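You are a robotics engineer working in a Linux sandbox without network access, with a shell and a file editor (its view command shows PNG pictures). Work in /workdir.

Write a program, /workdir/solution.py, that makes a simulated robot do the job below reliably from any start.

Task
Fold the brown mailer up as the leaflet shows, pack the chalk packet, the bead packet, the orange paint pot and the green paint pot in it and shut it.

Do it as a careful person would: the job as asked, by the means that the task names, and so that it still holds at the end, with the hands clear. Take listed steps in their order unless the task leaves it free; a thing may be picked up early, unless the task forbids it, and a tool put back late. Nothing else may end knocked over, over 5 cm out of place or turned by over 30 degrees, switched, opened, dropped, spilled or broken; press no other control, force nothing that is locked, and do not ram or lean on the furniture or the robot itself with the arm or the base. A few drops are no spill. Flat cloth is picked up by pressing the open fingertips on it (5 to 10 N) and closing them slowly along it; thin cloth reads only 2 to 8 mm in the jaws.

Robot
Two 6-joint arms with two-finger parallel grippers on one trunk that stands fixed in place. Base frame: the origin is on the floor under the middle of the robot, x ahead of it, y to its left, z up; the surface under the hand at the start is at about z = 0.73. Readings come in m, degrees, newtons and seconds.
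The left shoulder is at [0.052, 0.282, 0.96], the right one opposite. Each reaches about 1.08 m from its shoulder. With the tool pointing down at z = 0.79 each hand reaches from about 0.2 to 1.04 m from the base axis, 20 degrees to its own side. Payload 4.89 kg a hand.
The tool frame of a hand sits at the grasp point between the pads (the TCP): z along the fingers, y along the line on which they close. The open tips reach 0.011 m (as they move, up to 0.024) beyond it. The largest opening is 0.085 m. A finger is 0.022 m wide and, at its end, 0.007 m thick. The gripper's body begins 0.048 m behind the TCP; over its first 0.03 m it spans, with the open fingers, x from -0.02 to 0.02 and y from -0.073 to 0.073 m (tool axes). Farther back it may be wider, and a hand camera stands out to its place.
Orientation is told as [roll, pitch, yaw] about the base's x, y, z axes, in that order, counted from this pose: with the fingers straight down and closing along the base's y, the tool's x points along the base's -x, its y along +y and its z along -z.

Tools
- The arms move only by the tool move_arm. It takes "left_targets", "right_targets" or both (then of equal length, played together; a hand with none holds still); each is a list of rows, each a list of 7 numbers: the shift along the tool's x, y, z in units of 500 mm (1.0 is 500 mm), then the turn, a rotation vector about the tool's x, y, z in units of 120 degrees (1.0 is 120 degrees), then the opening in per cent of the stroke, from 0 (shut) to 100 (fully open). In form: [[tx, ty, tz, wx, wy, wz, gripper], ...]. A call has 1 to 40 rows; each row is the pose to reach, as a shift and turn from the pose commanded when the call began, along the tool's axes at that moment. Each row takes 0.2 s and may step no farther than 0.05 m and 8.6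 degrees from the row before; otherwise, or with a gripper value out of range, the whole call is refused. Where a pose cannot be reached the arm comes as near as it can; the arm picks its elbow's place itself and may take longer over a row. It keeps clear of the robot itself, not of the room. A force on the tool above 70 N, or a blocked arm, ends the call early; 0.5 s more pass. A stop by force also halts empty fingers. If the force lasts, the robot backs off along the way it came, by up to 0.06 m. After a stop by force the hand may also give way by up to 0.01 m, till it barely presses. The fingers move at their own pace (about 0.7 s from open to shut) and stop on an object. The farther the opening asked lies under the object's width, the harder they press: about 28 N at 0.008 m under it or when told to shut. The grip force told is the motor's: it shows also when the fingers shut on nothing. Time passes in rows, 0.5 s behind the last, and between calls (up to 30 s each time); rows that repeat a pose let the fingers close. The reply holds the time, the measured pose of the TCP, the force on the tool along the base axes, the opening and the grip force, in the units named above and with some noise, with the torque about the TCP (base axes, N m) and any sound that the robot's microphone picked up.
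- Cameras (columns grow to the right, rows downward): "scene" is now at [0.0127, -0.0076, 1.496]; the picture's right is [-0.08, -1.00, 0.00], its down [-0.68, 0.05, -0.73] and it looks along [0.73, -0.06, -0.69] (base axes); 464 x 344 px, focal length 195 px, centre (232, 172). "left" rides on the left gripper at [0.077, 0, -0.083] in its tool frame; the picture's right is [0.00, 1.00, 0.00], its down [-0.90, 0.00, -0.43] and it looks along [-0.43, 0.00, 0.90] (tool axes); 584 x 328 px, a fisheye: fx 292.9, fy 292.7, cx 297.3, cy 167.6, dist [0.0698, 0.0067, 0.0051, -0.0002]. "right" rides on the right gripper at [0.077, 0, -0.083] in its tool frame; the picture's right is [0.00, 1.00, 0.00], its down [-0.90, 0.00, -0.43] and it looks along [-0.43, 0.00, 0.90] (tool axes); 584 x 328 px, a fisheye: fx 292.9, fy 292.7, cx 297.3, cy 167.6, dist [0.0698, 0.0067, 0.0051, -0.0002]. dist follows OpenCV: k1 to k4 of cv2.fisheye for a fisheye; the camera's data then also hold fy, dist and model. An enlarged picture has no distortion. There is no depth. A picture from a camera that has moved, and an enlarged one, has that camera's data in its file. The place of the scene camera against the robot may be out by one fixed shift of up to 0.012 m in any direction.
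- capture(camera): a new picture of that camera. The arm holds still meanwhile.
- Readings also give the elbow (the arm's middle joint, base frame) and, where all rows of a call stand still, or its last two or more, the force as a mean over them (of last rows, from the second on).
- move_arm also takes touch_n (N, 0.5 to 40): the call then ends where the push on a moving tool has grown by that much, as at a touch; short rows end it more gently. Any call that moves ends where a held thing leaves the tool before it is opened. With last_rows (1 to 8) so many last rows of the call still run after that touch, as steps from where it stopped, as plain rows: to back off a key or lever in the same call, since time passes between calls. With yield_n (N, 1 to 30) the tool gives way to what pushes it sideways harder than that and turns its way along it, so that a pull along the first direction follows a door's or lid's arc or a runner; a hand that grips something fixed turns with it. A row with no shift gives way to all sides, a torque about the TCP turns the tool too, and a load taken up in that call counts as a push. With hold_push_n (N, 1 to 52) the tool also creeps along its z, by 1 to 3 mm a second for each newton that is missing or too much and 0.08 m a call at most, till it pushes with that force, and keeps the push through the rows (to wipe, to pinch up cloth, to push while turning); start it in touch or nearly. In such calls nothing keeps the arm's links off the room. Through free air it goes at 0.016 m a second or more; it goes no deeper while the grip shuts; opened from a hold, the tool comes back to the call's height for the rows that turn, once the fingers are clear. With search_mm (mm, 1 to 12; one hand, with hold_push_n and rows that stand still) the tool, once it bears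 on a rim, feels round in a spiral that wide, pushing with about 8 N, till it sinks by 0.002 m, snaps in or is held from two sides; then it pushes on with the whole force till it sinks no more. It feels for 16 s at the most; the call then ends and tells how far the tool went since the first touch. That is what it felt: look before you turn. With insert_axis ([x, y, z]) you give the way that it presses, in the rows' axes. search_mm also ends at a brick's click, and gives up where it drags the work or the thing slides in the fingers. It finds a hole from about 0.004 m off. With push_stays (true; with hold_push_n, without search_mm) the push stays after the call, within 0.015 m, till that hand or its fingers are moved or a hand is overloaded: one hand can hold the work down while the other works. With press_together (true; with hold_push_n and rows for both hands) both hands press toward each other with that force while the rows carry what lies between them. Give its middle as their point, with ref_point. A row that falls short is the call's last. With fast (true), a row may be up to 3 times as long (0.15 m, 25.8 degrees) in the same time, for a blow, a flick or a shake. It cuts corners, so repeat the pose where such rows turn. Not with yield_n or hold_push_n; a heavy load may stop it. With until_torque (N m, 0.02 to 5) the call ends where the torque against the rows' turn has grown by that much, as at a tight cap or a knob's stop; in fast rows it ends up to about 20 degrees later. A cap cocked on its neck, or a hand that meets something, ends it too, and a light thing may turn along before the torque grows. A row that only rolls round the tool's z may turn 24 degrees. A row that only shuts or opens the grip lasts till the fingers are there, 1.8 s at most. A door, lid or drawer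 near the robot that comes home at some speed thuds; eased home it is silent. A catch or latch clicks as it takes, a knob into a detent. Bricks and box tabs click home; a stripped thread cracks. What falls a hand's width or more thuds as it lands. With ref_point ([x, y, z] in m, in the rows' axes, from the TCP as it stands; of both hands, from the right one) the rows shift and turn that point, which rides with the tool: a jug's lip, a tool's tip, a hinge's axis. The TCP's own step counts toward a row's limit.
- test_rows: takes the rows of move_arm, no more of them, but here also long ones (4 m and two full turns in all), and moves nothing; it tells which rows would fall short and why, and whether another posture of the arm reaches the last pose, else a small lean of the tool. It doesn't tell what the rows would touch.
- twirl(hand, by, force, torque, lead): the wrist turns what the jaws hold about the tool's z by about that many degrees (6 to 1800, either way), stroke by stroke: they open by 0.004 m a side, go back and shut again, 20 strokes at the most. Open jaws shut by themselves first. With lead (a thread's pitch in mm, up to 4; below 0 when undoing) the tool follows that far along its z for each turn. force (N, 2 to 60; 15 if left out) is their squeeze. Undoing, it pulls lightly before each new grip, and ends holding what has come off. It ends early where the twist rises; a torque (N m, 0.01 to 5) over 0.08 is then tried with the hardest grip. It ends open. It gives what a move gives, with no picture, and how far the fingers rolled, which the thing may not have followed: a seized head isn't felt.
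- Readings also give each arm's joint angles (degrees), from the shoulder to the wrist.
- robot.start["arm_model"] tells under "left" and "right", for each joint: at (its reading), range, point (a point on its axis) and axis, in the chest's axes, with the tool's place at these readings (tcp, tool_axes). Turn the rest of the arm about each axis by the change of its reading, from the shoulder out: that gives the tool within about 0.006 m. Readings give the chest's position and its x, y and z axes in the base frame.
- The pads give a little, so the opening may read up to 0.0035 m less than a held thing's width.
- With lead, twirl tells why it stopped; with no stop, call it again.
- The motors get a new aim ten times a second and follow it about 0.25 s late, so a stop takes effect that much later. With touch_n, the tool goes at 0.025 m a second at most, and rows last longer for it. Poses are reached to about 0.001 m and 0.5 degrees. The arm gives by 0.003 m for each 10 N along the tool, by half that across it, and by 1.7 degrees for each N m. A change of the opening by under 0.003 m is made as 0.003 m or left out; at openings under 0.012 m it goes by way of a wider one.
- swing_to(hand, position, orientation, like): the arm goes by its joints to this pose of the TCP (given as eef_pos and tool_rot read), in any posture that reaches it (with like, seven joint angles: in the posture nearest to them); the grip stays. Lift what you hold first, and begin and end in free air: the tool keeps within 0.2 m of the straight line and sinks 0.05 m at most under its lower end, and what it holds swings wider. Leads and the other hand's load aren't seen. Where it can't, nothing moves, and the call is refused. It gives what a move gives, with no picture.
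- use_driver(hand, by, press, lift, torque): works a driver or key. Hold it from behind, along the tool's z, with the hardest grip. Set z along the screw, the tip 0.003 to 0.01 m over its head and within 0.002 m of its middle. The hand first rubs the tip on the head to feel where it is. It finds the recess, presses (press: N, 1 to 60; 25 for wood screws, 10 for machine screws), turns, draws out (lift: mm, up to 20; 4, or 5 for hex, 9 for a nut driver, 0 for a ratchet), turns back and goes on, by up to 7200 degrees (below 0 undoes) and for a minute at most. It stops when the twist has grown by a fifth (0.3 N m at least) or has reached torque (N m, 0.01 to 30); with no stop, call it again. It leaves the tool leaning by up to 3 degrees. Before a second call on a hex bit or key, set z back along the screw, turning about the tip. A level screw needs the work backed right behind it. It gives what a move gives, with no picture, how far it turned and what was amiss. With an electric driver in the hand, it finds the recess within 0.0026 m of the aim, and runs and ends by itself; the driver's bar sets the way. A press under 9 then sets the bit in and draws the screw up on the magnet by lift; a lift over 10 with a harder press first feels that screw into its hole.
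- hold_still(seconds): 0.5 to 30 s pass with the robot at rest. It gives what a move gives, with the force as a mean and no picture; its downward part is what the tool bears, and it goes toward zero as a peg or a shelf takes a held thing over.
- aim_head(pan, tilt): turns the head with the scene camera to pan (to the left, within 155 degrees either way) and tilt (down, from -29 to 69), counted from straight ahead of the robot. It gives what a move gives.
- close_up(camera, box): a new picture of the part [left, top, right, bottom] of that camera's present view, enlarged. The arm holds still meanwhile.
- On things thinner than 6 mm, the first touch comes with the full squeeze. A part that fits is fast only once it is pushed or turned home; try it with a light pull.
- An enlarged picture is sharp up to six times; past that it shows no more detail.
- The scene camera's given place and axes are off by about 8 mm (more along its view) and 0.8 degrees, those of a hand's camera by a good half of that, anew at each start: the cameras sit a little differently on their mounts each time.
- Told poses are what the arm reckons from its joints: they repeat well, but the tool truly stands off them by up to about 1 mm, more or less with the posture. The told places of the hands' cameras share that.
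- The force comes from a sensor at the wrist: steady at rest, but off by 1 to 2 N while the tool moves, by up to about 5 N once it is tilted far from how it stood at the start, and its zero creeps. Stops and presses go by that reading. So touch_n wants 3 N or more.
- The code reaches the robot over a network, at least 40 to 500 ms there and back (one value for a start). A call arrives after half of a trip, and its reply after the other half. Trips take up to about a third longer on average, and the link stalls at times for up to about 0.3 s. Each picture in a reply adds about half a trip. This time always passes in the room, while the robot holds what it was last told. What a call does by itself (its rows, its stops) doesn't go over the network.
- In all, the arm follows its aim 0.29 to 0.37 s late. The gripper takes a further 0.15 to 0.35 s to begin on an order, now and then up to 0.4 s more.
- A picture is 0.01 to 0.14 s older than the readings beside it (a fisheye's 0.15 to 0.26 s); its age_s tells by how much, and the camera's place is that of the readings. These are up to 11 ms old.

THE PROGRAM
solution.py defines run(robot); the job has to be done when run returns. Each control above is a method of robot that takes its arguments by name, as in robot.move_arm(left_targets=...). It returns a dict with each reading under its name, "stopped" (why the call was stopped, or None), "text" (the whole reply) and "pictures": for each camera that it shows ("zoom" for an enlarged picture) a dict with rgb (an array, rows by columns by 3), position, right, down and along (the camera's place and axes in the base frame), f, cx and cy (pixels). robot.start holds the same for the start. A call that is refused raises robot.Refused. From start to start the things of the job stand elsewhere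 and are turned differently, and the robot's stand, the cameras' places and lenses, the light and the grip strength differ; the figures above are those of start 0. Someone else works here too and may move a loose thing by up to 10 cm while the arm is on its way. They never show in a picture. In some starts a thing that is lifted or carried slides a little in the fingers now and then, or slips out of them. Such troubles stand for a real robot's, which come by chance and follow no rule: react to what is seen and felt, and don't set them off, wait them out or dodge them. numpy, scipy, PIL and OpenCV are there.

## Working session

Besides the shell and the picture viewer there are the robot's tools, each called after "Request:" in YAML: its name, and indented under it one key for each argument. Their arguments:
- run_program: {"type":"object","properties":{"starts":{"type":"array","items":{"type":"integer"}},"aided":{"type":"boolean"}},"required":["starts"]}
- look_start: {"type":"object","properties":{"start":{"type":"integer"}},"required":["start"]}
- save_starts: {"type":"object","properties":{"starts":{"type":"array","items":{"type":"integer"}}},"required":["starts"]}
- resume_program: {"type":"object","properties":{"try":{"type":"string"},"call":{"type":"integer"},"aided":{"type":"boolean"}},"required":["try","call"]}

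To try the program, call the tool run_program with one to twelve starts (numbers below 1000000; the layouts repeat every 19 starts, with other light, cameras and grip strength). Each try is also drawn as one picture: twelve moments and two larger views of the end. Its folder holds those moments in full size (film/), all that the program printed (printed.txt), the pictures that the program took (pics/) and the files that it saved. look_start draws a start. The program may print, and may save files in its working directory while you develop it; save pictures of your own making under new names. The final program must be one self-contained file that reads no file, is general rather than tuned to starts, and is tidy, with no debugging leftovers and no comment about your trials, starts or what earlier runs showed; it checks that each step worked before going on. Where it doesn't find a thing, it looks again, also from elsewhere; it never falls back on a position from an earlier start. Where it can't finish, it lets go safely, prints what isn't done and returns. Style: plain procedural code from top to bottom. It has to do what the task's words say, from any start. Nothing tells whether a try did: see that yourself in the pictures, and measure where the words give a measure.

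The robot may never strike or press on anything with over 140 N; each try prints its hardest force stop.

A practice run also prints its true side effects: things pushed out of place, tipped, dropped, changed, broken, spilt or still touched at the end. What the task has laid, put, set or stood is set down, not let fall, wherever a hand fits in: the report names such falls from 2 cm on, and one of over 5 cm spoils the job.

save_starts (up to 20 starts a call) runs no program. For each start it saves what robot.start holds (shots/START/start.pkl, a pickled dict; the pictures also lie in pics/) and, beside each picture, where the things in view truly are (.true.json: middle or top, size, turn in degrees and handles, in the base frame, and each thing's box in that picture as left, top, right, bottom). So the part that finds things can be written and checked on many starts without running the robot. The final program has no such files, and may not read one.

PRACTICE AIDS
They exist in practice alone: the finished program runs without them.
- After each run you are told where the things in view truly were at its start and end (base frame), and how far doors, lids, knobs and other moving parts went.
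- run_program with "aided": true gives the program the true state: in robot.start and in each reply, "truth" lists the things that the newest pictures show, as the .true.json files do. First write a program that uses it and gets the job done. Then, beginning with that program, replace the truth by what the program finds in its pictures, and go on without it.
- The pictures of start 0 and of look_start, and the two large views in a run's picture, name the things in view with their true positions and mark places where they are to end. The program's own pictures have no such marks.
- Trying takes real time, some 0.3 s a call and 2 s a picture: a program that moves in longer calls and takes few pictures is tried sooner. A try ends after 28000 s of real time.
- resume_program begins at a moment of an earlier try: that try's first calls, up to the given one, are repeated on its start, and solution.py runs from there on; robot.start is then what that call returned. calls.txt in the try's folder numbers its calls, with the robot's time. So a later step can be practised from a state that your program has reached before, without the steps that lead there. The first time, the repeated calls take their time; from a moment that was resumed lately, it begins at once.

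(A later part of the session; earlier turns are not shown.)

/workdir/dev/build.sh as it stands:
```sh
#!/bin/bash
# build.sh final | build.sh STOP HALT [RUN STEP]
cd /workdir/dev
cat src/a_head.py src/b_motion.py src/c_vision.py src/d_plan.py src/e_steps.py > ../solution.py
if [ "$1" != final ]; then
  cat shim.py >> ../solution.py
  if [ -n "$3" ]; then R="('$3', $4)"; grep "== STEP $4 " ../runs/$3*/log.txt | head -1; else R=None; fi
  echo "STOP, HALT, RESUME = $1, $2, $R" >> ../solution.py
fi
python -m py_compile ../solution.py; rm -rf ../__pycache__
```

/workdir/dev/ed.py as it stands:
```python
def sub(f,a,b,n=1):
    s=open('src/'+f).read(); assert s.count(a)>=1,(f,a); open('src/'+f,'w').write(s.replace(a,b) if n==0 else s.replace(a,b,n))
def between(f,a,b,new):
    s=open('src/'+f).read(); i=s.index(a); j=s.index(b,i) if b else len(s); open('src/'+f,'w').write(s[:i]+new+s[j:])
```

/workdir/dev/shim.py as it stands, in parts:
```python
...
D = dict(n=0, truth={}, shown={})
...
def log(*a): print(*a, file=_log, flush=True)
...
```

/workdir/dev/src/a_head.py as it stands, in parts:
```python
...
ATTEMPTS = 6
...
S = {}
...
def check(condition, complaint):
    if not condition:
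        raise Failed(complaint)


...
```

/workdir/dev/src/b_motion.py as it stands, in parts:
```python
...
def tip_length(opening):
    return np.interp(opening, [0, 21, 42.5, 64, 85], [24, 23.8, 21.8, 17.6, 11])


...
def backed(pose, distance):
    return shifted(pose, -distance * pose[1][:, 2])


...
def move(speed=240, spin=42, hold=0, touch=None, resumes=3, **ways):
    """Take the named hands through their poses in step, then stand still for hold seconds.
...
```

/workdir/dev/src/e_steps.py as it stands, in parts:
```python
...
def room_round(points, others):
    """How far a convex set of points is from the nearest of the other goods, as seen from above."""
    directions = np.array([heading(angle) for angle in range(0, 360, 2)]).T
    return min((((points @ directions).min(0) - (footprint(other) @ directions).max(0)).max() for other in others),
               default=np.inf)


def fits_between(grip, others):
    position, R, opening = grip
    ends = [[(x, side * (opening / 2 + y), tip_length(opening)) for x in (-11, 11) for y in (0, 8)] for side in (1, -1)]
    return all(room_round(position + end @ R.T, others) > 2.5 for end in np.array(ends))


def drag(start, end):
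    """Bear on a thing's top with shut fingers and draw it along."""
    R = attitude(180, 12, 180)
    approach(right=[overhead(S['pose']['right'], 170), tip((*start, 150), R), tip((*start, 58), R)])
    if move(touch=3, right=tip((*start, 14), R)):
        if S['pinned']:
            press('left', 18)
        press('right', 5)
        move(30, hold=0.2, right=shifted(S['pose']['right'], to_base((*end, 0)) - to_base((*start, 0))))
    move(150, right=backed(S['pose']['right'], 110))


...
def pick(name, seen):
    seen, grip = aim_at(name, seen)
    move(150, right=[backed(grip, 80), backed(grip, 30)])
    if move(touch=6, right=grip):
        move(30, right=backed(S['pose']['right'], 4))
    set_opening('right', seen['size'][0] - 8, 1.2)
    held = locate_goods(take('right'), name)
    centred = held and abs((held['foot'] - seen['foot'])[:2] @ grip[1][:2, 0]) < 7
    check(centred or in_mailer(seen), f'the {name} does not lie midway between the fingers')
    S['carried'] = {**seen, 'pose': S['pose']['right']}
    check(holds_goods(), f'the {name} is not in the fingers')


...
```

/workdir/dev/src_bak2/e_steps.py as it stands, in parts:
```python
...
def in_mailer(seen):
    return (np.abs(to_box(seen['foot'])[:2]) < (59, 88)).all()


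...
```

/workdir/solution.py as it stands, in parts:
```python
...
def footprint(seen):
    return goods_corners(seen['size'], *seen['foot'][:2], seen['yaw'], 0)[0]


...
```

```bash
cd /workdir/runs/055_start43; cut -c1-170 log.txt | head -100; ls pics | tail -12
```

```text
== STEP 12 pack the chalk packet n=220 t=622 @0.4,0.6,0.5
221 624s park:353<find_goods<pack:1299 | R(-233,-470,266.7) w0.0 F(-0,-0,-0) @0.4,0.6,0.5  
   GOODS chalk scene [ 163.8 -343.1    3. ] -18 40 0.012 err [-2.7  0.8  0.4]
223 628s approach:338<aim_at<pick | R(142,-336,115.3) w64.0 F(-1,-1,-0)   
   GOODS chalk right [ 165.7 -343.7    3. ] -18 40 0.021 err [-0.9  0.2 -0.3]
   GOODS bead  right [ 144.8 -411.8    3. ] -20 40 0.008 err [-0.4  0.3 -2.2]
   GOODS orang right None err None
   GOODS green right None err None
225 631s pick:1241<pack:1304 | R(159,-343,46.7) w64.0 F(-0,0,1) chalk=[ 138. -351.   14.]t0   
226 633s pick:1242<pack:1304 | R(163,-344,26.2) w64.0 F(1,-0,1)   
227 634s pick:1243<pack:1304 | R(162,-343,29.8) w64.0 F(-0,-0,0)   
228 638s set_opening:345<pick<pack:1304 | R(163,-344,26.4) w32.0 F(0,0,3) chalk=[ 142. -345.   14.]t0   
   GOODS chalk right [ 141.5 -345.     3. ] 163 40 0.043 err [-0.1  0.1  0.3]
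XX FAILED pack the chalk packet the chalk packet does not lie midway between the fingers
230 641s set_opening:345<let_go | R(163,-343,28.3) w56.7 F(0,1,-0) chalk=[ 139. -351.   14.]t0   
231 643s let_go:1402 | L(-208,389,267.0) w30.4 F(5,-1,0) | R(142,-337,126.1) w56.7 F(0,0,-0)   
232 646s park:353<let_go | L(-209,388,267.3) w30.4 F(6,-0,0) | R(-232,-473,268.1) w56.7 F(0,0,0)   
   LOOK 233 moved 0.2 share 0.94 box 656,129,-0.6 err @0.2,0.6,0.6 F=93/89 B=89/88 Lid=-22/-23
== STEP 12 pack the chalk packet n=233 t=646 @0.2,0.6,0.6
234 649s park:353<find_goods<pack:1299 | R(-232,-473,268.0) w56.7 F(1,-0,0) @0.2,0.6,0.6  
   GOODS chalk scene [ 136.  -350.8    3. ] 163 40 0.009 err [-2.7  0.3  0.4]
236 653s approach:338<aim_at<pick | R(115,-345,113.3) w62.9 F(0,0,0)   
   GOODS chalk right [ 137.2 -351.2    3. ] 163 40 0.022 err [-1.4 -0.1  0.3]
   GOODS bead  right [ 144.7 -412.2    3. ] -20 40 0.008 err [-0.5 -0.1 -1.5]
   GOODS orang right [  65.1 -312.2    3. ] 7 35 0.004 err [-0.2 -1.4 24.9]
   GOODS green right [  43.8 -380.1    3. ] 2 35 0.004 err [ 0.9 -0.2 19.9]
238 656s pick:1241<pack:1304 | R(131,-350,43.7) w48.1 F(0,1,0)   
239 658s pick:1242<pack:1304 | R(136,-351,20.4) w48.1 F(-0,0,-1)   
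240 659s pick:1243<pack:1304 | R(135,-350,24.0) w48.1 F(0,0,-0)   
241 662s set_opening:345<pick<pack:1304 | R(135,-351,22.8) w40.0 F(0,0,-1)   
   GOODS chalk right [ 137.8 -351.4    3. ] 163 40 0.015 err [-0.8 -0.3  0.4]
243 666s approach:338<put_in<put_in | R(0,-230,65.4) w40.0 F(0,-0,-1) chalk=[   3. -229.   56.]t0   
   LOOK 244 moved 0.1 share 0.95 box 656,129,-0.6 err @0.2,0.6,0.6 F=93/89 B=89/88 Lid=-22/-23
245 670s approach:338<put_in<put_in | R(5,18,45.0) w40.0 F(-0,0,0) chalk=[ 9. 19. 36.]t0   
246 672s put_in:1266<put_in<pack:1305 | R(9,18,22.2) w40.0 F(0,-0,2) chalk=[12. 19. 13.]t0 @0.2,1.6,0.6  
247 675s set_opening:345<put_in<put_in | R(8,18,23.1) w46.0 F(0,0,1)   
248 677s put_in:1269<put_in<pack:1305 | R(1,18,57.1) w46.0 F(-0,0,0)   
249 680s approach:338<put_in<put_in | R(5,-18,40.0) w0.0 F(1,0,1)   
250 682s put_in:1273<put_in<pack:1305 | R(10,-18,8.9) w0.0 F(-1,0,0)   
251 685s put_in:1274<put_in<pack:1305 | R(11,10,12.3) w0.0 F(-1,1,-0) chalk=[11. 55. 13.]t0   
252 686s put_in:1275<put_in<pack:1305 | R(-8,11,99.7) w0.0 F(-0,-0,-0)   
253 689s approach:338<view_from_above<pack:1306 | R(-50,-31,165.5) w0.0 F(-0,-1,-0)   
   GOODS chalk right [10.9 54.   3. ] 182 40 0.014 err [ 0.2 -0.7  2.2]
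== STEP 13 pack the bead packet n=254 t=689 @0.2,1.6,0.6
255 693s park:353<find_goods<pack:1299 | R(-232,-471,265.4) w0.0 F(-1,1,0)   
   GOODS bead  scene [ 141.9 -412.     3. ] -17 40 0.014 err [-3.3  0.   0.6]
257 698s approach:338<aim_at<pick | R(120,-406,114.4) w64.5 F(-0,0,0)   
   GOODS bead  right [ 145.1 -413.1    3. ] -18 40 0.006 err [-0.1 -1.   0. ]
   GOODS chalk right None err None
   GOODS orang right None err None
   GOODS green right None err None
259 700s pick:1241<pack:1304 | R(138,-411,47.7) w64.5 F(-1,1,0)   
260 702s pick:1242<pack:1304 | R(145,-413,18.8) w64.5 F(-0,1,0)   
261 705s set_opening:345<pick<pack:1304 | R(146,-414,14.6) w39.3 F(-0,1,0)   
   GOODS bead  right [ 146.  -412.8    3. ] 164 40 0.016 err [0.9 0.3 2.1]
263 709s approach:338<put_in<put_in | R(1,-230,65.5) w39.3 F(-0,-0,-0) bead =[   0. -229.   66.]t0   
   LOOK 264 moved 0.9 share 0.93 box 656,130,-0.5 err @-0.4,1.0,0.5 F=93/89 B=89/88 Lid=-22/-23
265 714s approach:338<put_in<put_in | R(6,-18,46.1) w39.3 F(-0,0,-0) bead =[  5. -18.  46.]t0 @-0.4,1.0,0.5  
266 716s put_in:1266<put_in<pack:1305 | R(11,-17,13.9) w39.3 F(0,0,1) bead =[ 10. -17.  14.]t0   
267 719s set_opening:345<put_in<put_in | R(10,-17,15.0) w46.3 F(0,-0,0)   
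268 721s put_in:1269<put_in<pack:1305 | R(3,-17,48.5) w46.3 F(1,0,-0)   
269 724s approach:338<put_in<put_in | R(6,18,39.9) w0.0 F(0,-0,-0)   
270 726s put_in:1273<put_in<pack:1305 | R(11,19,8.9) w0.0 F(-1,0,0)   
271 728s put_in:1274<put_in<pack:1305 | R(10,-9,11.8) w0.0 F(-0,-0,0) bead =[ 10. -54.  14.]t0   
272 730s put_in:1275<put_in<pack:1305 | R(-8,-10,99.6) w0.0 F(-0,-0,-0)   
273 732s approach:338<view_from_above<pack:1306 | R(-49,-32,165.7) w0.0 F(-0,0,0)   
   GOODS bead  right [ 10.2 -54.9   3. ] -1 40 0.018 err [ 0.1 -1.  -0.1]
== STEP 14 pack the orange paint pot n=274 t=732 @-0.4,1.0,0.5
275 737s park:353<find_goods<pack:1299 | R(-231,-472,266.2) w0.0 F(0,-0,0)   
   GOODS orang scene [  62.  -311.7    3. ] 3 35 0.017 err [-2.2 -0.3 20.9]
277 741s approach:338<aim_at<pick | R(43,-319,116.8) w58.8 F(1,-1,-0)   
   GOODS orang right [  62.5 -313.1    3. ] -3 35 0.011 err [-1.7 -1.6 15.2]
   GOODS chalk right [24.9  9.1  2. ] 64 20 0.250 err [ 14.4 -45.1  64. ]
   GOODS bead  right None err None
   GOODS green right [  41.4 -380.5    3. ] 10 35 0.005 err [-0.4  0.1 28.3]
279 743s pick:1241<pack:1304 | R(56,-315,48.4) w58.8 F(-1,-0,0)   
280 746s pick:1242<pack:1304 | R(62,-313,19.2) w58.8 F(-0,0,0)   
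281 749s set_opening:345<pick<pack:1304 | R(63,-313,15.8) w35.6 F(-1,0,1)   
   GOODS orang right None err None
XX FAILED pack the orange paint pot the orange paint pot does not lie midway between the fingers
283 752s set_opening:345<let_go | R(62,-313,19.9) w61.1 F(-0,0,0)   
284 754s let_go:1402 | L(-210,388,267.2) w30.4 F(5,-0,1) | R(42,-321,117.1) w61.1 F(-0,-0,-0)   
285 757s park:353<let_go | L(-210,388,267.2) w30.4 F(5,-1,0) | R(-232,-470,271.6) w61.1 F(-0,0,0)   
   LOOK 286 moved 0.1 share 0.93 box 656,130,-0.5 err @-0.4,1.0,0.5 F=93/89 B=89/88 Lid=-22/-23
== STEP 14 pack the orange paint pot n=286 t=757 @-0.4,1.0,0.5
287 759s park:353<find_goods<pack:1299 | R(-232,-470,271.6) w61.1 F(-0,0,0)   
   GOODS orang scene [  62.3 -312.3    3. ] -1 35 0.011 err [-2.   0.1 17. ]
289 764s approach:338<aim_at<pick | R(42,-319,116.8) w61.1 F(-0,1,1)   
   GOODS orang right [  62.9 -313.3    3. ] -3 35 0.011 err [-1.4 -0.9 15.2]
   GOODS chalk right [26.4 10.6  2. ] 66 20 0.264 err [ 15.8 -43.6  65.5]
   GOODS bead  right None err None
   GOODS green right [  41.5 -380.5    3. ] 5 35 0.005 err [-0.5  0.1 23.4]
291 766s pick:1241<pack:1304 | R(57,-316,48.4) w61.1 F(-0,-0,-0)   
292 768s pick:1242<pack:1304 | R(63,-313,19.2) w61.1 F(0,-0,0)   
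293 771s set_opening:345<pick<pack:1304 | R(64,-313,15.3) w35.6 F(0,-1,2)   
   GOODS orang right None err None
XX FAILED pack the orange paint pot the orange paint pot does not lie midway between the fingers
295 775s set_opening:345<let_go | R(63,-313,19.3) w61.1 F(0,-0,-0)   
296 777s let_go:1402 | L(-210,388,267.2) w30.4 F(5,-1,1) | R(43,-321,116.5) w61.1 F(0,-0,-1)   
297 780s park:353<let_go | L(-210,389,267.0) w30.4 F(5,-0,1) | R(-232,-471,271.8) w61.1 F(1,-0,-0)   
378_right.json
378_right.png
382_right.json
382_right.png
386_zoom.json
386_zoom.png
388_zoom.json
388_zoom.png
390_right.json
390_right.png
394_right.json
394_right.png
```

```bash
cd /workdir/runs/055_start43; python - <<'EOF'
import cv2,glob,numpy as np
f=sorted(glob.glob('pics/*right.png'))
f=[x for x in f if int(x[5:8])>230]
print(f)
ims=[cv2.imread(f[i]) for i in (1,3,6,9)]
cv2.imwrite('/tmp/o.png',np.vstack([np.hstack(ims[:2]),np.hstack(ims[2:])]))
EOF
```

```text
['pics/271_right.png', 'pics/276_right.png', 'pics/284_right.png', 'pics/290_right.png', 'pics/302_right.png', 'pics/307_right.png', 'pics/311_right.png', 'pics/323_right.png', 'pics/328_right.png', 'pics/332_right.png', 'pics/340_right.png', 'pics/344_right.png', 'pics/353_right.png', 'pics/357_right.png', 'pics/365_right.png', 'pics/369_right.png', 'pics/378_right.png', 'pics/382_right.png', 'pics/390_right.png', 'pics/394_right.png']
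```

View /tmp/o.png

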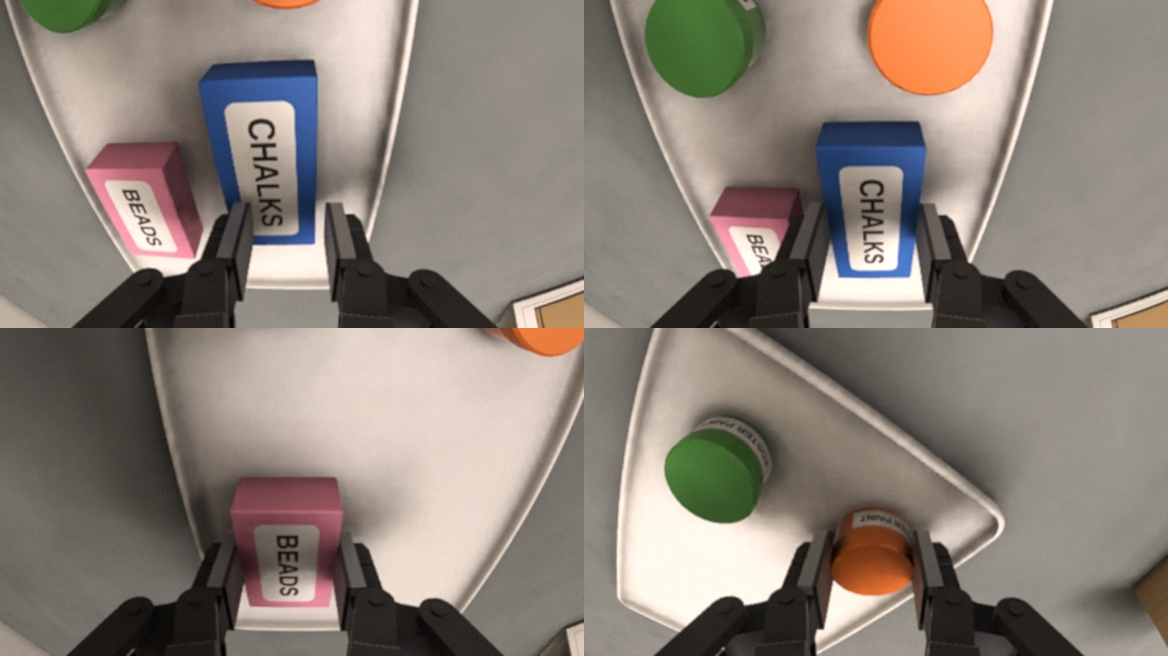

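```bash
cd /workdir/runs/055_start43; grep -n "^239\|^ *239" calls.txt | cut -c1-600; python - <<'EOF'
import cv2,glob,numpy as np
a=cv2.imread('pics/290_right.png')[170:328,180:420]
b=cv2.imread('pics/284_right.png')[170:328,180:420]
cv2.imwrite('/tmp/o.png',cv2.resize(np.clip(np.hstack([a,b])**0.6*9,0,255).astype(np.uint8),None,fx=3,fy=3,interpolation=cv2.INTER_CUBIC))
EOF
```

```text
239:239 657.8 s move_arm
```

View /tmp/o.png

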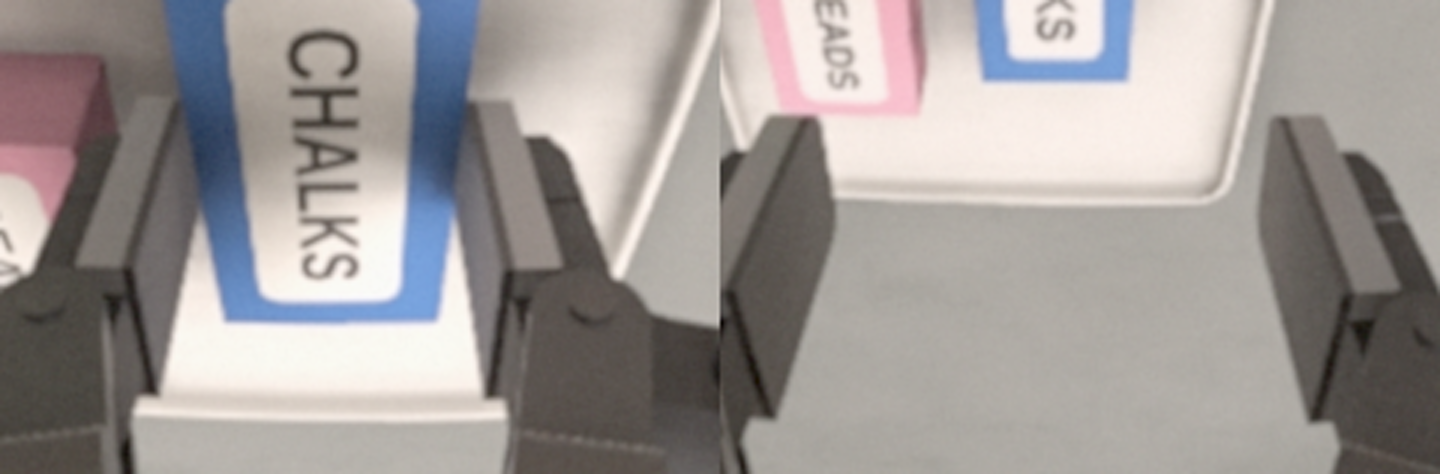

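```bash
cd /workdir/dev; cat > e4.py <<'EOF'
from ed import *
between('e_steps.py', 'def fits_between', 'def drag(', '''def fits_between(grip, others):
    position, R, opening = grip
    end = np.array([(x, opening / 2 + y, tip_length(opening)) for x in (-11, 11) for y in (0, 14)])
    return all(room_round(position + end * (1, side, 1) @ R.T, others) > 2 for side in (1, -1))


''')
between('e_steps.py', "    centred = held and", "    S['carried'] = {**seen", '''    astray = abs((held['foot'] - seen['foot'])[:2] @ grip[1][:2, 0]) > 7 if held else 'packet' in name
    check(not astray or in_mailer(seen) or S['attempt'] >= ATTEMPTS - 2, f'the {name} is not held by its middle')
''')
sub('e_steps.py', "move(30, right=backed(S['pose']['right'], 4))", "move(30, right=backed(S['pose']['right'], 2))")
EOF
python e4.py; ./build.sh None False 054_start43 15
```

```text
== STEP 15 pack the chalk packet n=220 t=622 @0.4,0.6,0.5
```

Request:
resume_program:
  try: "054_start43"
  call: 220
  aided: true

```text
start 43: the program ran to its end; ended at 918 s after 130 calls; force stops 0; side effects: none; picture: runs/056_start43/film.png
truly, at the start (base frame, m): brown mailer middle [0.695, 0.1, 0.731], turned -115.0 degrees; chalk packet middle [0.819, -0.216, 0.744], turned -108.0 degrees; brown mailer inside top [0.698, 0.098, 0.733], turned -115.0 degrees; bead packet middle [0.797, -0.284, 0.745], turned -108.0 degrees; orange paint pot middle [0.718, -0.182, 0.746], turned -108.0 degrees; green paint pot middle [0.695, -0.251, 0.746], turned -108.0 degrees; brown mailer front wall middle [0.612, 0.139, 0.731], turned to 0.0 degrees (shut 90.0, open 0.0); brown mailer right front ear middle [0.565, 0.036, 0.731], turned to -0.0 degrees (shut 90.0, open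 0.0); brown mailer left front ear middle [0.662, 0.242, 0.731], turned to -0.0 degrees (shut 90.0, open 0.0); brown mailer right outer wall middle [0.642, -0.011, 0.731], turned to -0.0 degrees (shut 90.0, open 0.0); brown mailer right inner wall middle [0.611, -0.076, 0.731], turned to 0.0 degrees (shut 90.0, open 0.0); brown mailer right wall top middle [0.627, -0.044, 0.731], turned to 0.0 degrees (shut 90.0, open 0.0); goods tray middle [0.775, -0.239, 0.736], turned -108.0 degrees; brown mailer left outer wall middle [0.748, 0.212, 0.731], turned to -0.0 degrees (shut 90.0, open 0.0); brown mailer left wall top middle [0.763, 0.244, 0.731], turned to 0.0 degrees (shut 90.0, open 0.0); brown mailer back wall middle [0.778, 0.061, 0.731], turned to -0.0 degrees (shut 90.0, open 0.0)
truly, at the end (base frame, m): brown mailer left wall top middle [0.672, 0.219, 0.797], turned to 79.3 degrees (shut 90.0, open 0.0)
truly, parts that move: brown mailer front wall turns from 90 (shut) to 0 (open) degrees: 0 at the start, 0 to 89.5 on the way, 89.3 at the end; brown mailer right front ear turns from 90 (shut) to 0 (open) degrees: -0 at the start, -0 to 89.5 on the way, 89.5 at the end; brown mailer left front ear turns from 90 (shut) to 0 (open) degrees: -0 at the start, -0 to -0 on the way, -0 at the end; brown mailer right outer wall turns from 90 (shut) to 0 (open) degrees: -0 at the start, -0 to 89.7 on the way, 89.7 at the end; brown mailer right inner wall turns from 90 (shut) to 0 (open) degrees: 0 at the start, 0 to 100.1 on the way, 100.1 at the end; brown mailer right wall top turns from 90 (shut) to 0 (open) degrees: 0 at the start, 0 to 79.6 on the way, 79.2 at the end; brown mailer left outer wall turns from 90 (shut) to 0 (open) degrees: -0 at the start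, -0 to 89.7 on the way, 89.7 at the end; brown mailer left wall top turns from 90 (shut) to 0 (open) degrees: 0 at the start, 0 to 80 on the way, 79.3 at the end
pack the chalk packet: the chalk packet is not held by its middle
The mailer is folded, packed and shut.
```

```bash
cd /workdir/runs/056_start43; sed -n 17,44p log.txt | cut -c1-170; grep "GOODS\|XX\|CLAMP\|FINAL\|END" log.txt | tail -32 | cut -c1-150
```

```text
232 647s park:353<let_go | L(-209,389,267.2) w30.4 F(5,-0,-0) | R(-232,-473,266.4) w58.0 F(-1,0,-0)   
   LOOK 233 moved 0.3 share 0.94 box 656,129,-0.6 err @0.2,0.6,0.6 F=93/89 B=89/88 Lid=-22/-23
== STEP 12 pack the chalk packet n=233 t=647 @0.2,0.6,0.6
234 649s park:353<find_goods<pack:1299 | R(-232,-473,266.5) w58.0 F(-0,-0,0) @0.2,0.6,0.6  
   GOODS chalk scene [ 141.1 -339.8    3. ] 164 40 0.010 err [-2.4  0.2  0.8]
236 654s approach:338<aim_at<pick | R(119,-333,111.6) w64.0 F(-0,0,-1)   
   GOODS chalk right [ 142.1 -339.9    3. ] -17 40 0.023 err [-1.4  0.1  0.5]
   GOODS bead  right [ 145.2 -411.7    3. ] -20 40 0.007 err [-0.   0.3 -2. ]
   GOODS orang right [  65.7 -311.8    3. ] 4 35 0.005 err [ 0.5 -1.  22.2]
   GOODS green right [  44.4 -379.6    3. ] 2 35 0.002 err [ 0.6  0.3 20. ]
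238 656s pick:1241<pack:1304 | R(135,-339,45.2) w55.9 F(0,-0,0)   
239 658s pick:1242<pack:1304 | R(141,-341,16.1) w55.9 F(-0,-0,0)   
240 661s set_opening:345<pick<pack:1304 | R(142,-341,13.5) w40.0 F(-0,-0,1)   
   GOODS chalk right [ 142.8 -341.5    3. ] -16 40 0.014 err [-0.7 -0.5  0. ]
242 665s approach:338<put_in<put_in | R(-0,-231,64.4) w40.0 F(0,0,-0) chalk=[   1. -230.   65.]t0   
   LOOK 243 moved 0.1 share 0.94 box 656,129,-0.6 err @0.2,0.6,0.6 F=93/89 B=89/88 Lid=-22/-23
244 669s approach:338<put_in<put_in | R(6,18,44.6) w40.0 F(-0,-0,0) chalk=[ 7. 19. 45.]t1   
245 672s put_in:1266<put_in<pack:1305 | R(9,18,12.5) w40.0 F(1,1,1) chalk=[11. 19. 13.]t0   
246 674s set_opening:345<put_in<put_in | R(9,18,13.5) w46.0 F(-0,0,0)   
247 676s put_in:1269<put_in<pack:1305 | R(2,18,47.8) w46.0 F(0,0,0)   
248 679s approach:338<put_in<put_in | R(6,-19,40.4) w0.0 F(0,0,1)   
249 681s put_in:1273<put_in<pack:1305 | R(11,-18,9.1) w0.0 F(-0,-0,0)   
250 684s put_in:1274<put_in<pack:1305 | R(11,10,12.1) w0.0 F(-0,-0,-0) chalk=[11. 55. 13.]t0   
251 686s put_in:1275<put_in<pack:1305 | R(-9,10,100.1) w0.0 F(1,-0,-0)   
252 688s approach:338<view_from_above<pack:1306 | R(-50,-33,165.4) w0.0 F(0,-0,0)   
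   GOODS chalk right [10.4 53.5  3. ] 182 40 0.012 err [-0.3 -1.2  2.1]
== STEP 13 pack the bead packet n=253 t=688 @0.2,0.6,0.6
254 692s park:353<find_goods<pack:1299 | R(-231,-471,266.4) w0.0 F(-0,-0,-0)   
   GOODS chalk right [ 144.3 -339.5    3. ] -16 40 0.025 err [-0.3  0.6  1.3]
XX FAILED pack the chalk packet the chalk packet is not held by its middle
   GOODS chalk scene [ 141.1 -339.8    3. ] 164 40 0.010 err [-2.4  0.2  0.8]
   GOODS chalk right [ 142.1 -339.9    3. ] -17 40 0.023 err [-1.4  0.1  0.5]
   GOODS bead  right [ 145.2 -411.7    3. ] -20 40 0.007 err [-0.   0.3 -2. ]
   GOODS orang right [  65.7 -311.8    3. ] 4 35 0.005 err [ 0.5 -1.  22.2]
   GOODS green right [  44.4 -379.6    3. ] 2 35 0.002 err [ 0.6  0.3 20. ]
   GOODS chalk right [ 142.8 -341.5    3. ] -16 40 0.014 err [-0.7 -0.5  0. ]
   GOODS chalk right [10.4 53.5  3. ] 182 40 0.012 err [-0.3 -1.2  2.1]
   GOODS bead  scene [ 142.2 -411.5    3. ] 161 40 0.013 err [-3.1  0.6 -0.5]
   GOODS bead  right [ 143.3 -412.1    3. ] 161 40 0.013 err [-1.9 -0.1 -0.5]
   GOODS chalk right None err None
   GOODS orang right None err None
   GOODS green right None err None
   GOODS bead  right [ 145.  -412.7    3. ] -18 40 0.010 err [-0.2  0.3  1.3]
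   GOODS bead  right [ 12.  -55.8   3. ] -1 40 0.018 err [ 0.5 -0.5  0. ]
   GOODS orang scene [  62.6 -311.     3. ] -1 35 0.015 err [-2.  -0.1 17. ]
   GOODS orang right [  63.5 -312.4    3. ] -0 35 0.010 err [-1.2 -1.6 17.7]
   GOODS chalk right [23.9  8.5  2. ] 63 20 0.220 err [ 13.  -46.3  63.3]
   GOODS bead  right None err None
   GOODS green right [  42.2 -380.     3. ] 1 35 0.005 err [-1.   0.  18.9]
   GOODS orang right None err None
   GOODS orang right [36.7 -0.5  3. ] 1 35 0.011 err [-0.2 -0.4 40.3]
   GOODS green scene [  41.5 -379.6    3. ] 0 35 0.008 err [-1.6  0.4 18.1]
   GOODS green right [  41.8 -380.6    3. ] -0 35 0.008 err [-1.3 -0.5 17.6]
   GOODS chalk right None err None
   GOODS bead  right None err None
   GOODS orang right None err None
   GOODS green right [  41.8 -381.4    3. ] -1 35 0.005 err [-1.3 -1.4 17.5]
   GOODS green right [-3.9 -1.3  3. ] 1 35 0.008 err [ 0.1 -1.9 33.8]
   FINAL lid 85.95222351594924 0.7
END F=89 lfe=90 rfe=90 tk=88 Lid=91 B=91 rbe=90 lbe=90 RI=99 RT=79 RO=90 LI=99 LT=79 LO=90 rw=88 lw=88
```

```bash
cd /workdir/dev; cat >> shim.py <<'EOF'
CROWD = {}
_aim, _fits = aim_at, fits_between
def aim_at(name, seen):
    D['crowd'] = CROWD.get(name) and CROWD[name].pop(0)
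    return _aim(name, seen)
def fits_between(grip, others): return not D.get('crowd') and _fits(grip, others)
_da = draw_apart
def draw_apart(seen, others):
    D['crowd'] = 0; log('   DRAW room', room_round(footprint(seen), others)); _da(seen, others)
EOF
./build.sh 16 False 054_start43 15; echo "CROWD.update({n: [1, 1] for n in GOODS})" >> ../solution.py
```

```text
== STEP 15 pack the chalk packet n=220 t=622 @0.4,0.6,0.5
```

Request:
resume_program:
  try: "054_start43"
  call: 220
  aided: true

```text
start 43: the program ran to its end; ended at 844 s after 110 calls; force stops 0; side effects: none; picture: runs/057_start43/film.png
truly, at the start (base frame, m): brown mailer middle [0.695, 0.1, 0.731], turned -115.0 degrees; chalk packet middle [0.819, -0.216, 0.744], turned -108.0 degrees; brown mailer inside top [0.698, 0.098, 0.733], turned -115.0 degrees; bead packet middle [0.797, -0.284, 0.745], turned -108.0 degrees; orange paint pot middle [0.718, -0.182, 0.746], turned -108.0 degrees; green paint pot middle [0.695, -0.251, 0.746], turned -108.0 degrees; brown mailer front wall middle [0.612, 0.139, 0.731], turned to 0.0 degrees (shut 90.0, open 0.0); brown mailer right front ear middle [0.565, 0.036, 0.731], turned to -0.0 degrees (shut 90.0, open 0.0); brown mailer left front ear middle [0.662, 0.242, 0.731], turned to -0.0 degrees (shut 90.0, open 0.0); brown mailer right outer wall middle [0.642, -0.011, 0.731], turned to -0.0 degrees (shut 90.0, open 0.0); brown mailer right inner wall middle [0.611, -0.076, 0.731], turned to 0.0 degrees (shut 90.0, open 0.0); brown mailer right wall top middle [0.627, -0.044, 0.731], turned to 0.0 degrees (shut 90.0, open 0.0); goods tray middle [0.775, -0.239, 0.736], turned -108.0 degrees; brown mailer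 left outer wall middle [0.748, 0.212, 0.731], turned to -0.0 degrees (shut 90.0, open 0.0); brown mailer left wall top middle [0.763, 0.244, 0.731], turned to 0.0 degrees (shut 90.0, open 0.0); brown mailer back wall middle [0.778, 0.061, 0.731], turned to -0.0 degrees (shut 90.0, open 0.0)
truly, at the end (base frame, m): brown mailer middle [0.656, 0.13, 0.731], turned -90.0 degrees; chalk packet middle [0.668, 0.185, 0.743], turned -90.0 degrees; brown mailer inside top [0.66, 0.13, 0.733], turned -90.0 degrees; bead packet middle [0.666, 0.074, 0.744], turned -91.0 degrees; orange paint pot middle [0.693, 0.13, 0.745], turned -129.0 degrees; green paint pot middle [0.653, 0.13, 0.745], turned -123.0 degrees; brown mailer right wall top middle [0.656, 0.043, 0.797], turned to 79.6 degrees (shut 90.0, open 0.0); brown mailer lid middle [0.739, 0.13, 0.849], turned to -22.9 degrees (shut 90.0, open 0.0); brown mailer front wall middle [0.597, 0.131, 0.764], turned to 89.4 degrees (shut 90.0, open 0.0); brown mailer right lid wing middle [0.739, 0.026, 0.85], turned to -0.0 degrees (shut 90.0, open 0.0); brown mailer right inner wall middle [0.656, 0.046, 0.766], turned to 99.6 degrees (shut 90.0, open 0.0); brown mailer tuck flap middle [0.773, 0.13, 0.928], turned to 2.2 degrees (shut 90.0, open 0.0); brown mailer right outer wall middle [0.656, 0.039, 0.764], turned to 89.7 degrees (shut 90.0, open 0.0); brown mailer left wall top middle [0.657, 0.218, 0.797], turned to 80.0 degrees (shut 90.0, open 0.0); brown mailer back wall middle [0.716, 0.13, 0.764], turned to 89.3 degrees (shut 90.0, open 0.0); brown mailer left inner wall middle [0.657, 0.214, 0.766], turned to 99.3 degrees (shut 90.0, open 0.0)
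truly, parts that move: brown mailer front wall turns from 90 (shut) to 0 (open) degrees: 0 at the start, 0 to 89.4 on the way, 89.4 at the end; brown mailer right front ear turns from 90 (shut) to 0 (open) degrees: -0 at the start, -0 to 89.5 on the way, 89.5 at the end; brown mailer left front ear turns from 90 (shut) to 0 (open) degrees: -0 at the start, -0 to -0 on the way, -0 at the end; brown mailer right outer wall turns from 90 (shut) to 0 (open) degrees: -0 at the start, -0 to 89.7 on the way, 89.7 at the end; brown mailer right inner wall turns from 90 (shut) to 0 (open) degrees: 0 at the start, 0 to 99.6 on the way, 99.6 at the end; brown mailer right wall top turns from 90 (shut) to 0 (open) degrees: 0 at the start, 0 to 79.6 on the way, 79.6 at the end; brown mailer left outer wall turns from 90 (shut) to 0 (open) degrees: -0 at the start, -0 to 89.6 on the way, 89.6 at the end; brown mailer left wall top turns from 90 (shut) to 0 (open) degrees: 0 at the start, 0 to 80 on the way, 80 at the end
```

```bash
cd /workdir/runs/057_start43; grep -A6 "DRAW\|XX" log.txt | grep -v "None err" | cut -c1-170; tail -3 log.txt
```

```text
   DRAW room 30.119589574252906
225 632s approach:338<drag<draw_apart | R(165,-344,57.8) w0.0 F(-0,-0,-0) chalk=[ 138. -351.   14.]t0   
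226 635s drag:1201<draw_apart<draw_apart | R(166,-344,25.9) w0.0 F(0,1,2)   
227 636s press:361<drag<draw_apart | R(166,-343,25.9) w0.0 F(0,0,3)   
228 638s drag:1205<draw_apart<draw_apart | R(156,-327,25.9) w0.0 F(0,-1,4) chalk=[ 128. -335.   14.]t0   
229 640s drag:1206<draw_apart<draw_apart | R(132,-326,132.3) w0.0 F(1,-0,-0)   
230 643s approach:338<aim_at<aim_at | R(145,-337,115.2) w64.0 F(0,0,0)   
--
   DRAW room inf
254 692s approach:338<drag<draw_apart | R(145,-413,57.6) w0.0 F(0,0,-0)   
255 695s drag:1201<draw_apart<draw_apart | R(145,-413,28.2) w0.0 F(-1,1,1)   
256 696s press:361<drag<draw_apart | R(145,-413,27.9) w0.0 F(1,0,4)   
257 698s drag:1205<draw_apart<draw_apart | R(164,-412,28.0) w0.0 F(-2,-0,5) bead =[ 163. -412.   15.]t0   
258 700s drag:1206<draw_apart<draw_apart | R(141,-413,133.9) w0.0 F(0,0,0)   
259 703s approach:338<aim_at<aim_at | R(124,-406,115.9) w64.5 F(0,0,1)   
--
   DRAW room 35.91784040070611
283 752s approach:338<drag<draw_apart | R(63,-312,57.9) w0.0 F(0,0,-1)   
284 755s drag:1201<draw_apart<draw_apart | R(64,-313,30.2) w0.0 F(1,0,2)   
285 756s press:361<drag<draw_apart | R(63,-313,30.1) w0.0 F(-0,-0,5)   
286 758s drag:1205<draw_apart<draw_apart | R(80,-303,30.0) w0.0 F(-1,-1,5) orang=[  81. -301.   16.]t0   
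287 760s drag:1206<draw_apart<draw_apart | R(56,-303,136.2) w0.0 F(0,0,1)   
288 763s approach:338<aim_at<aim_at | R(43,-320,117.0) w58.8 F(1,-0,0)   
--
   DRAW room inf
309 803s approach:338<drag<draw_apart | R(42,-380,58.0) w0.0 F(0,1,-0)   
310 805s drag:1201<draw_apart<draw_apart | R(43,-381,30.1) w0.0 F(0,-0,1)   
311 807s press:361<drag<draw_apart | R(42,-381,30.3) w0.0 F(1,-0,4)   
312 809s drag:1205<draw_apart<draw_apart | R(61,-381,29.9) w0.0 F(-1,-0,5) green=[  62. -380.   16.]t0   
313 811s drag:1206<draw_apart<draw_apart | R(38,-381,135.5) w0.0 F(-0,-1,0)   
314 813s approach:338<aim_at<aim_at | R(22,-388,116.7) w59.5 F(-1,0,0)   
   GOODS green right [-3.  -1.2  3. ] 8 35 0.007 err [ 0.6 -1.6 40.6]
== STEP 16 crease the tuck flap n=330 t=843 @-0.5,0.4,0.5
END F=89 lfe=90 rfe=90 tk=2 Lid=-23 B=89 rbe=90 lbe=90 RI=99 RT=81 RO=90 LI=99 LT=81 LO=90
```

```bash
cd /workdir/dev; ./build.sh None False; tail -2 ../solution.py; cat > summ.sh <<'EOF'
#!/bin/bash
for d in /workdir/runs/$1_*; do echo "## $(basename $d) $(grep '^END' $d/log.txt | cut -c5-)"; grep -h "XX\|!!\|DRAW\|EAR OUT\|FINAL" $d/log.txt | grep -v "click\|left the tool" | cut -c1-${2:-200}; done
EOF
chmod +x summ.sh
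```

```text
    D['crowd'] = 0; log('   DRAW room', room_round(footprint(seen), others)); _da(seen, others)
STOP, HALT, RESUME = None, False, None
```

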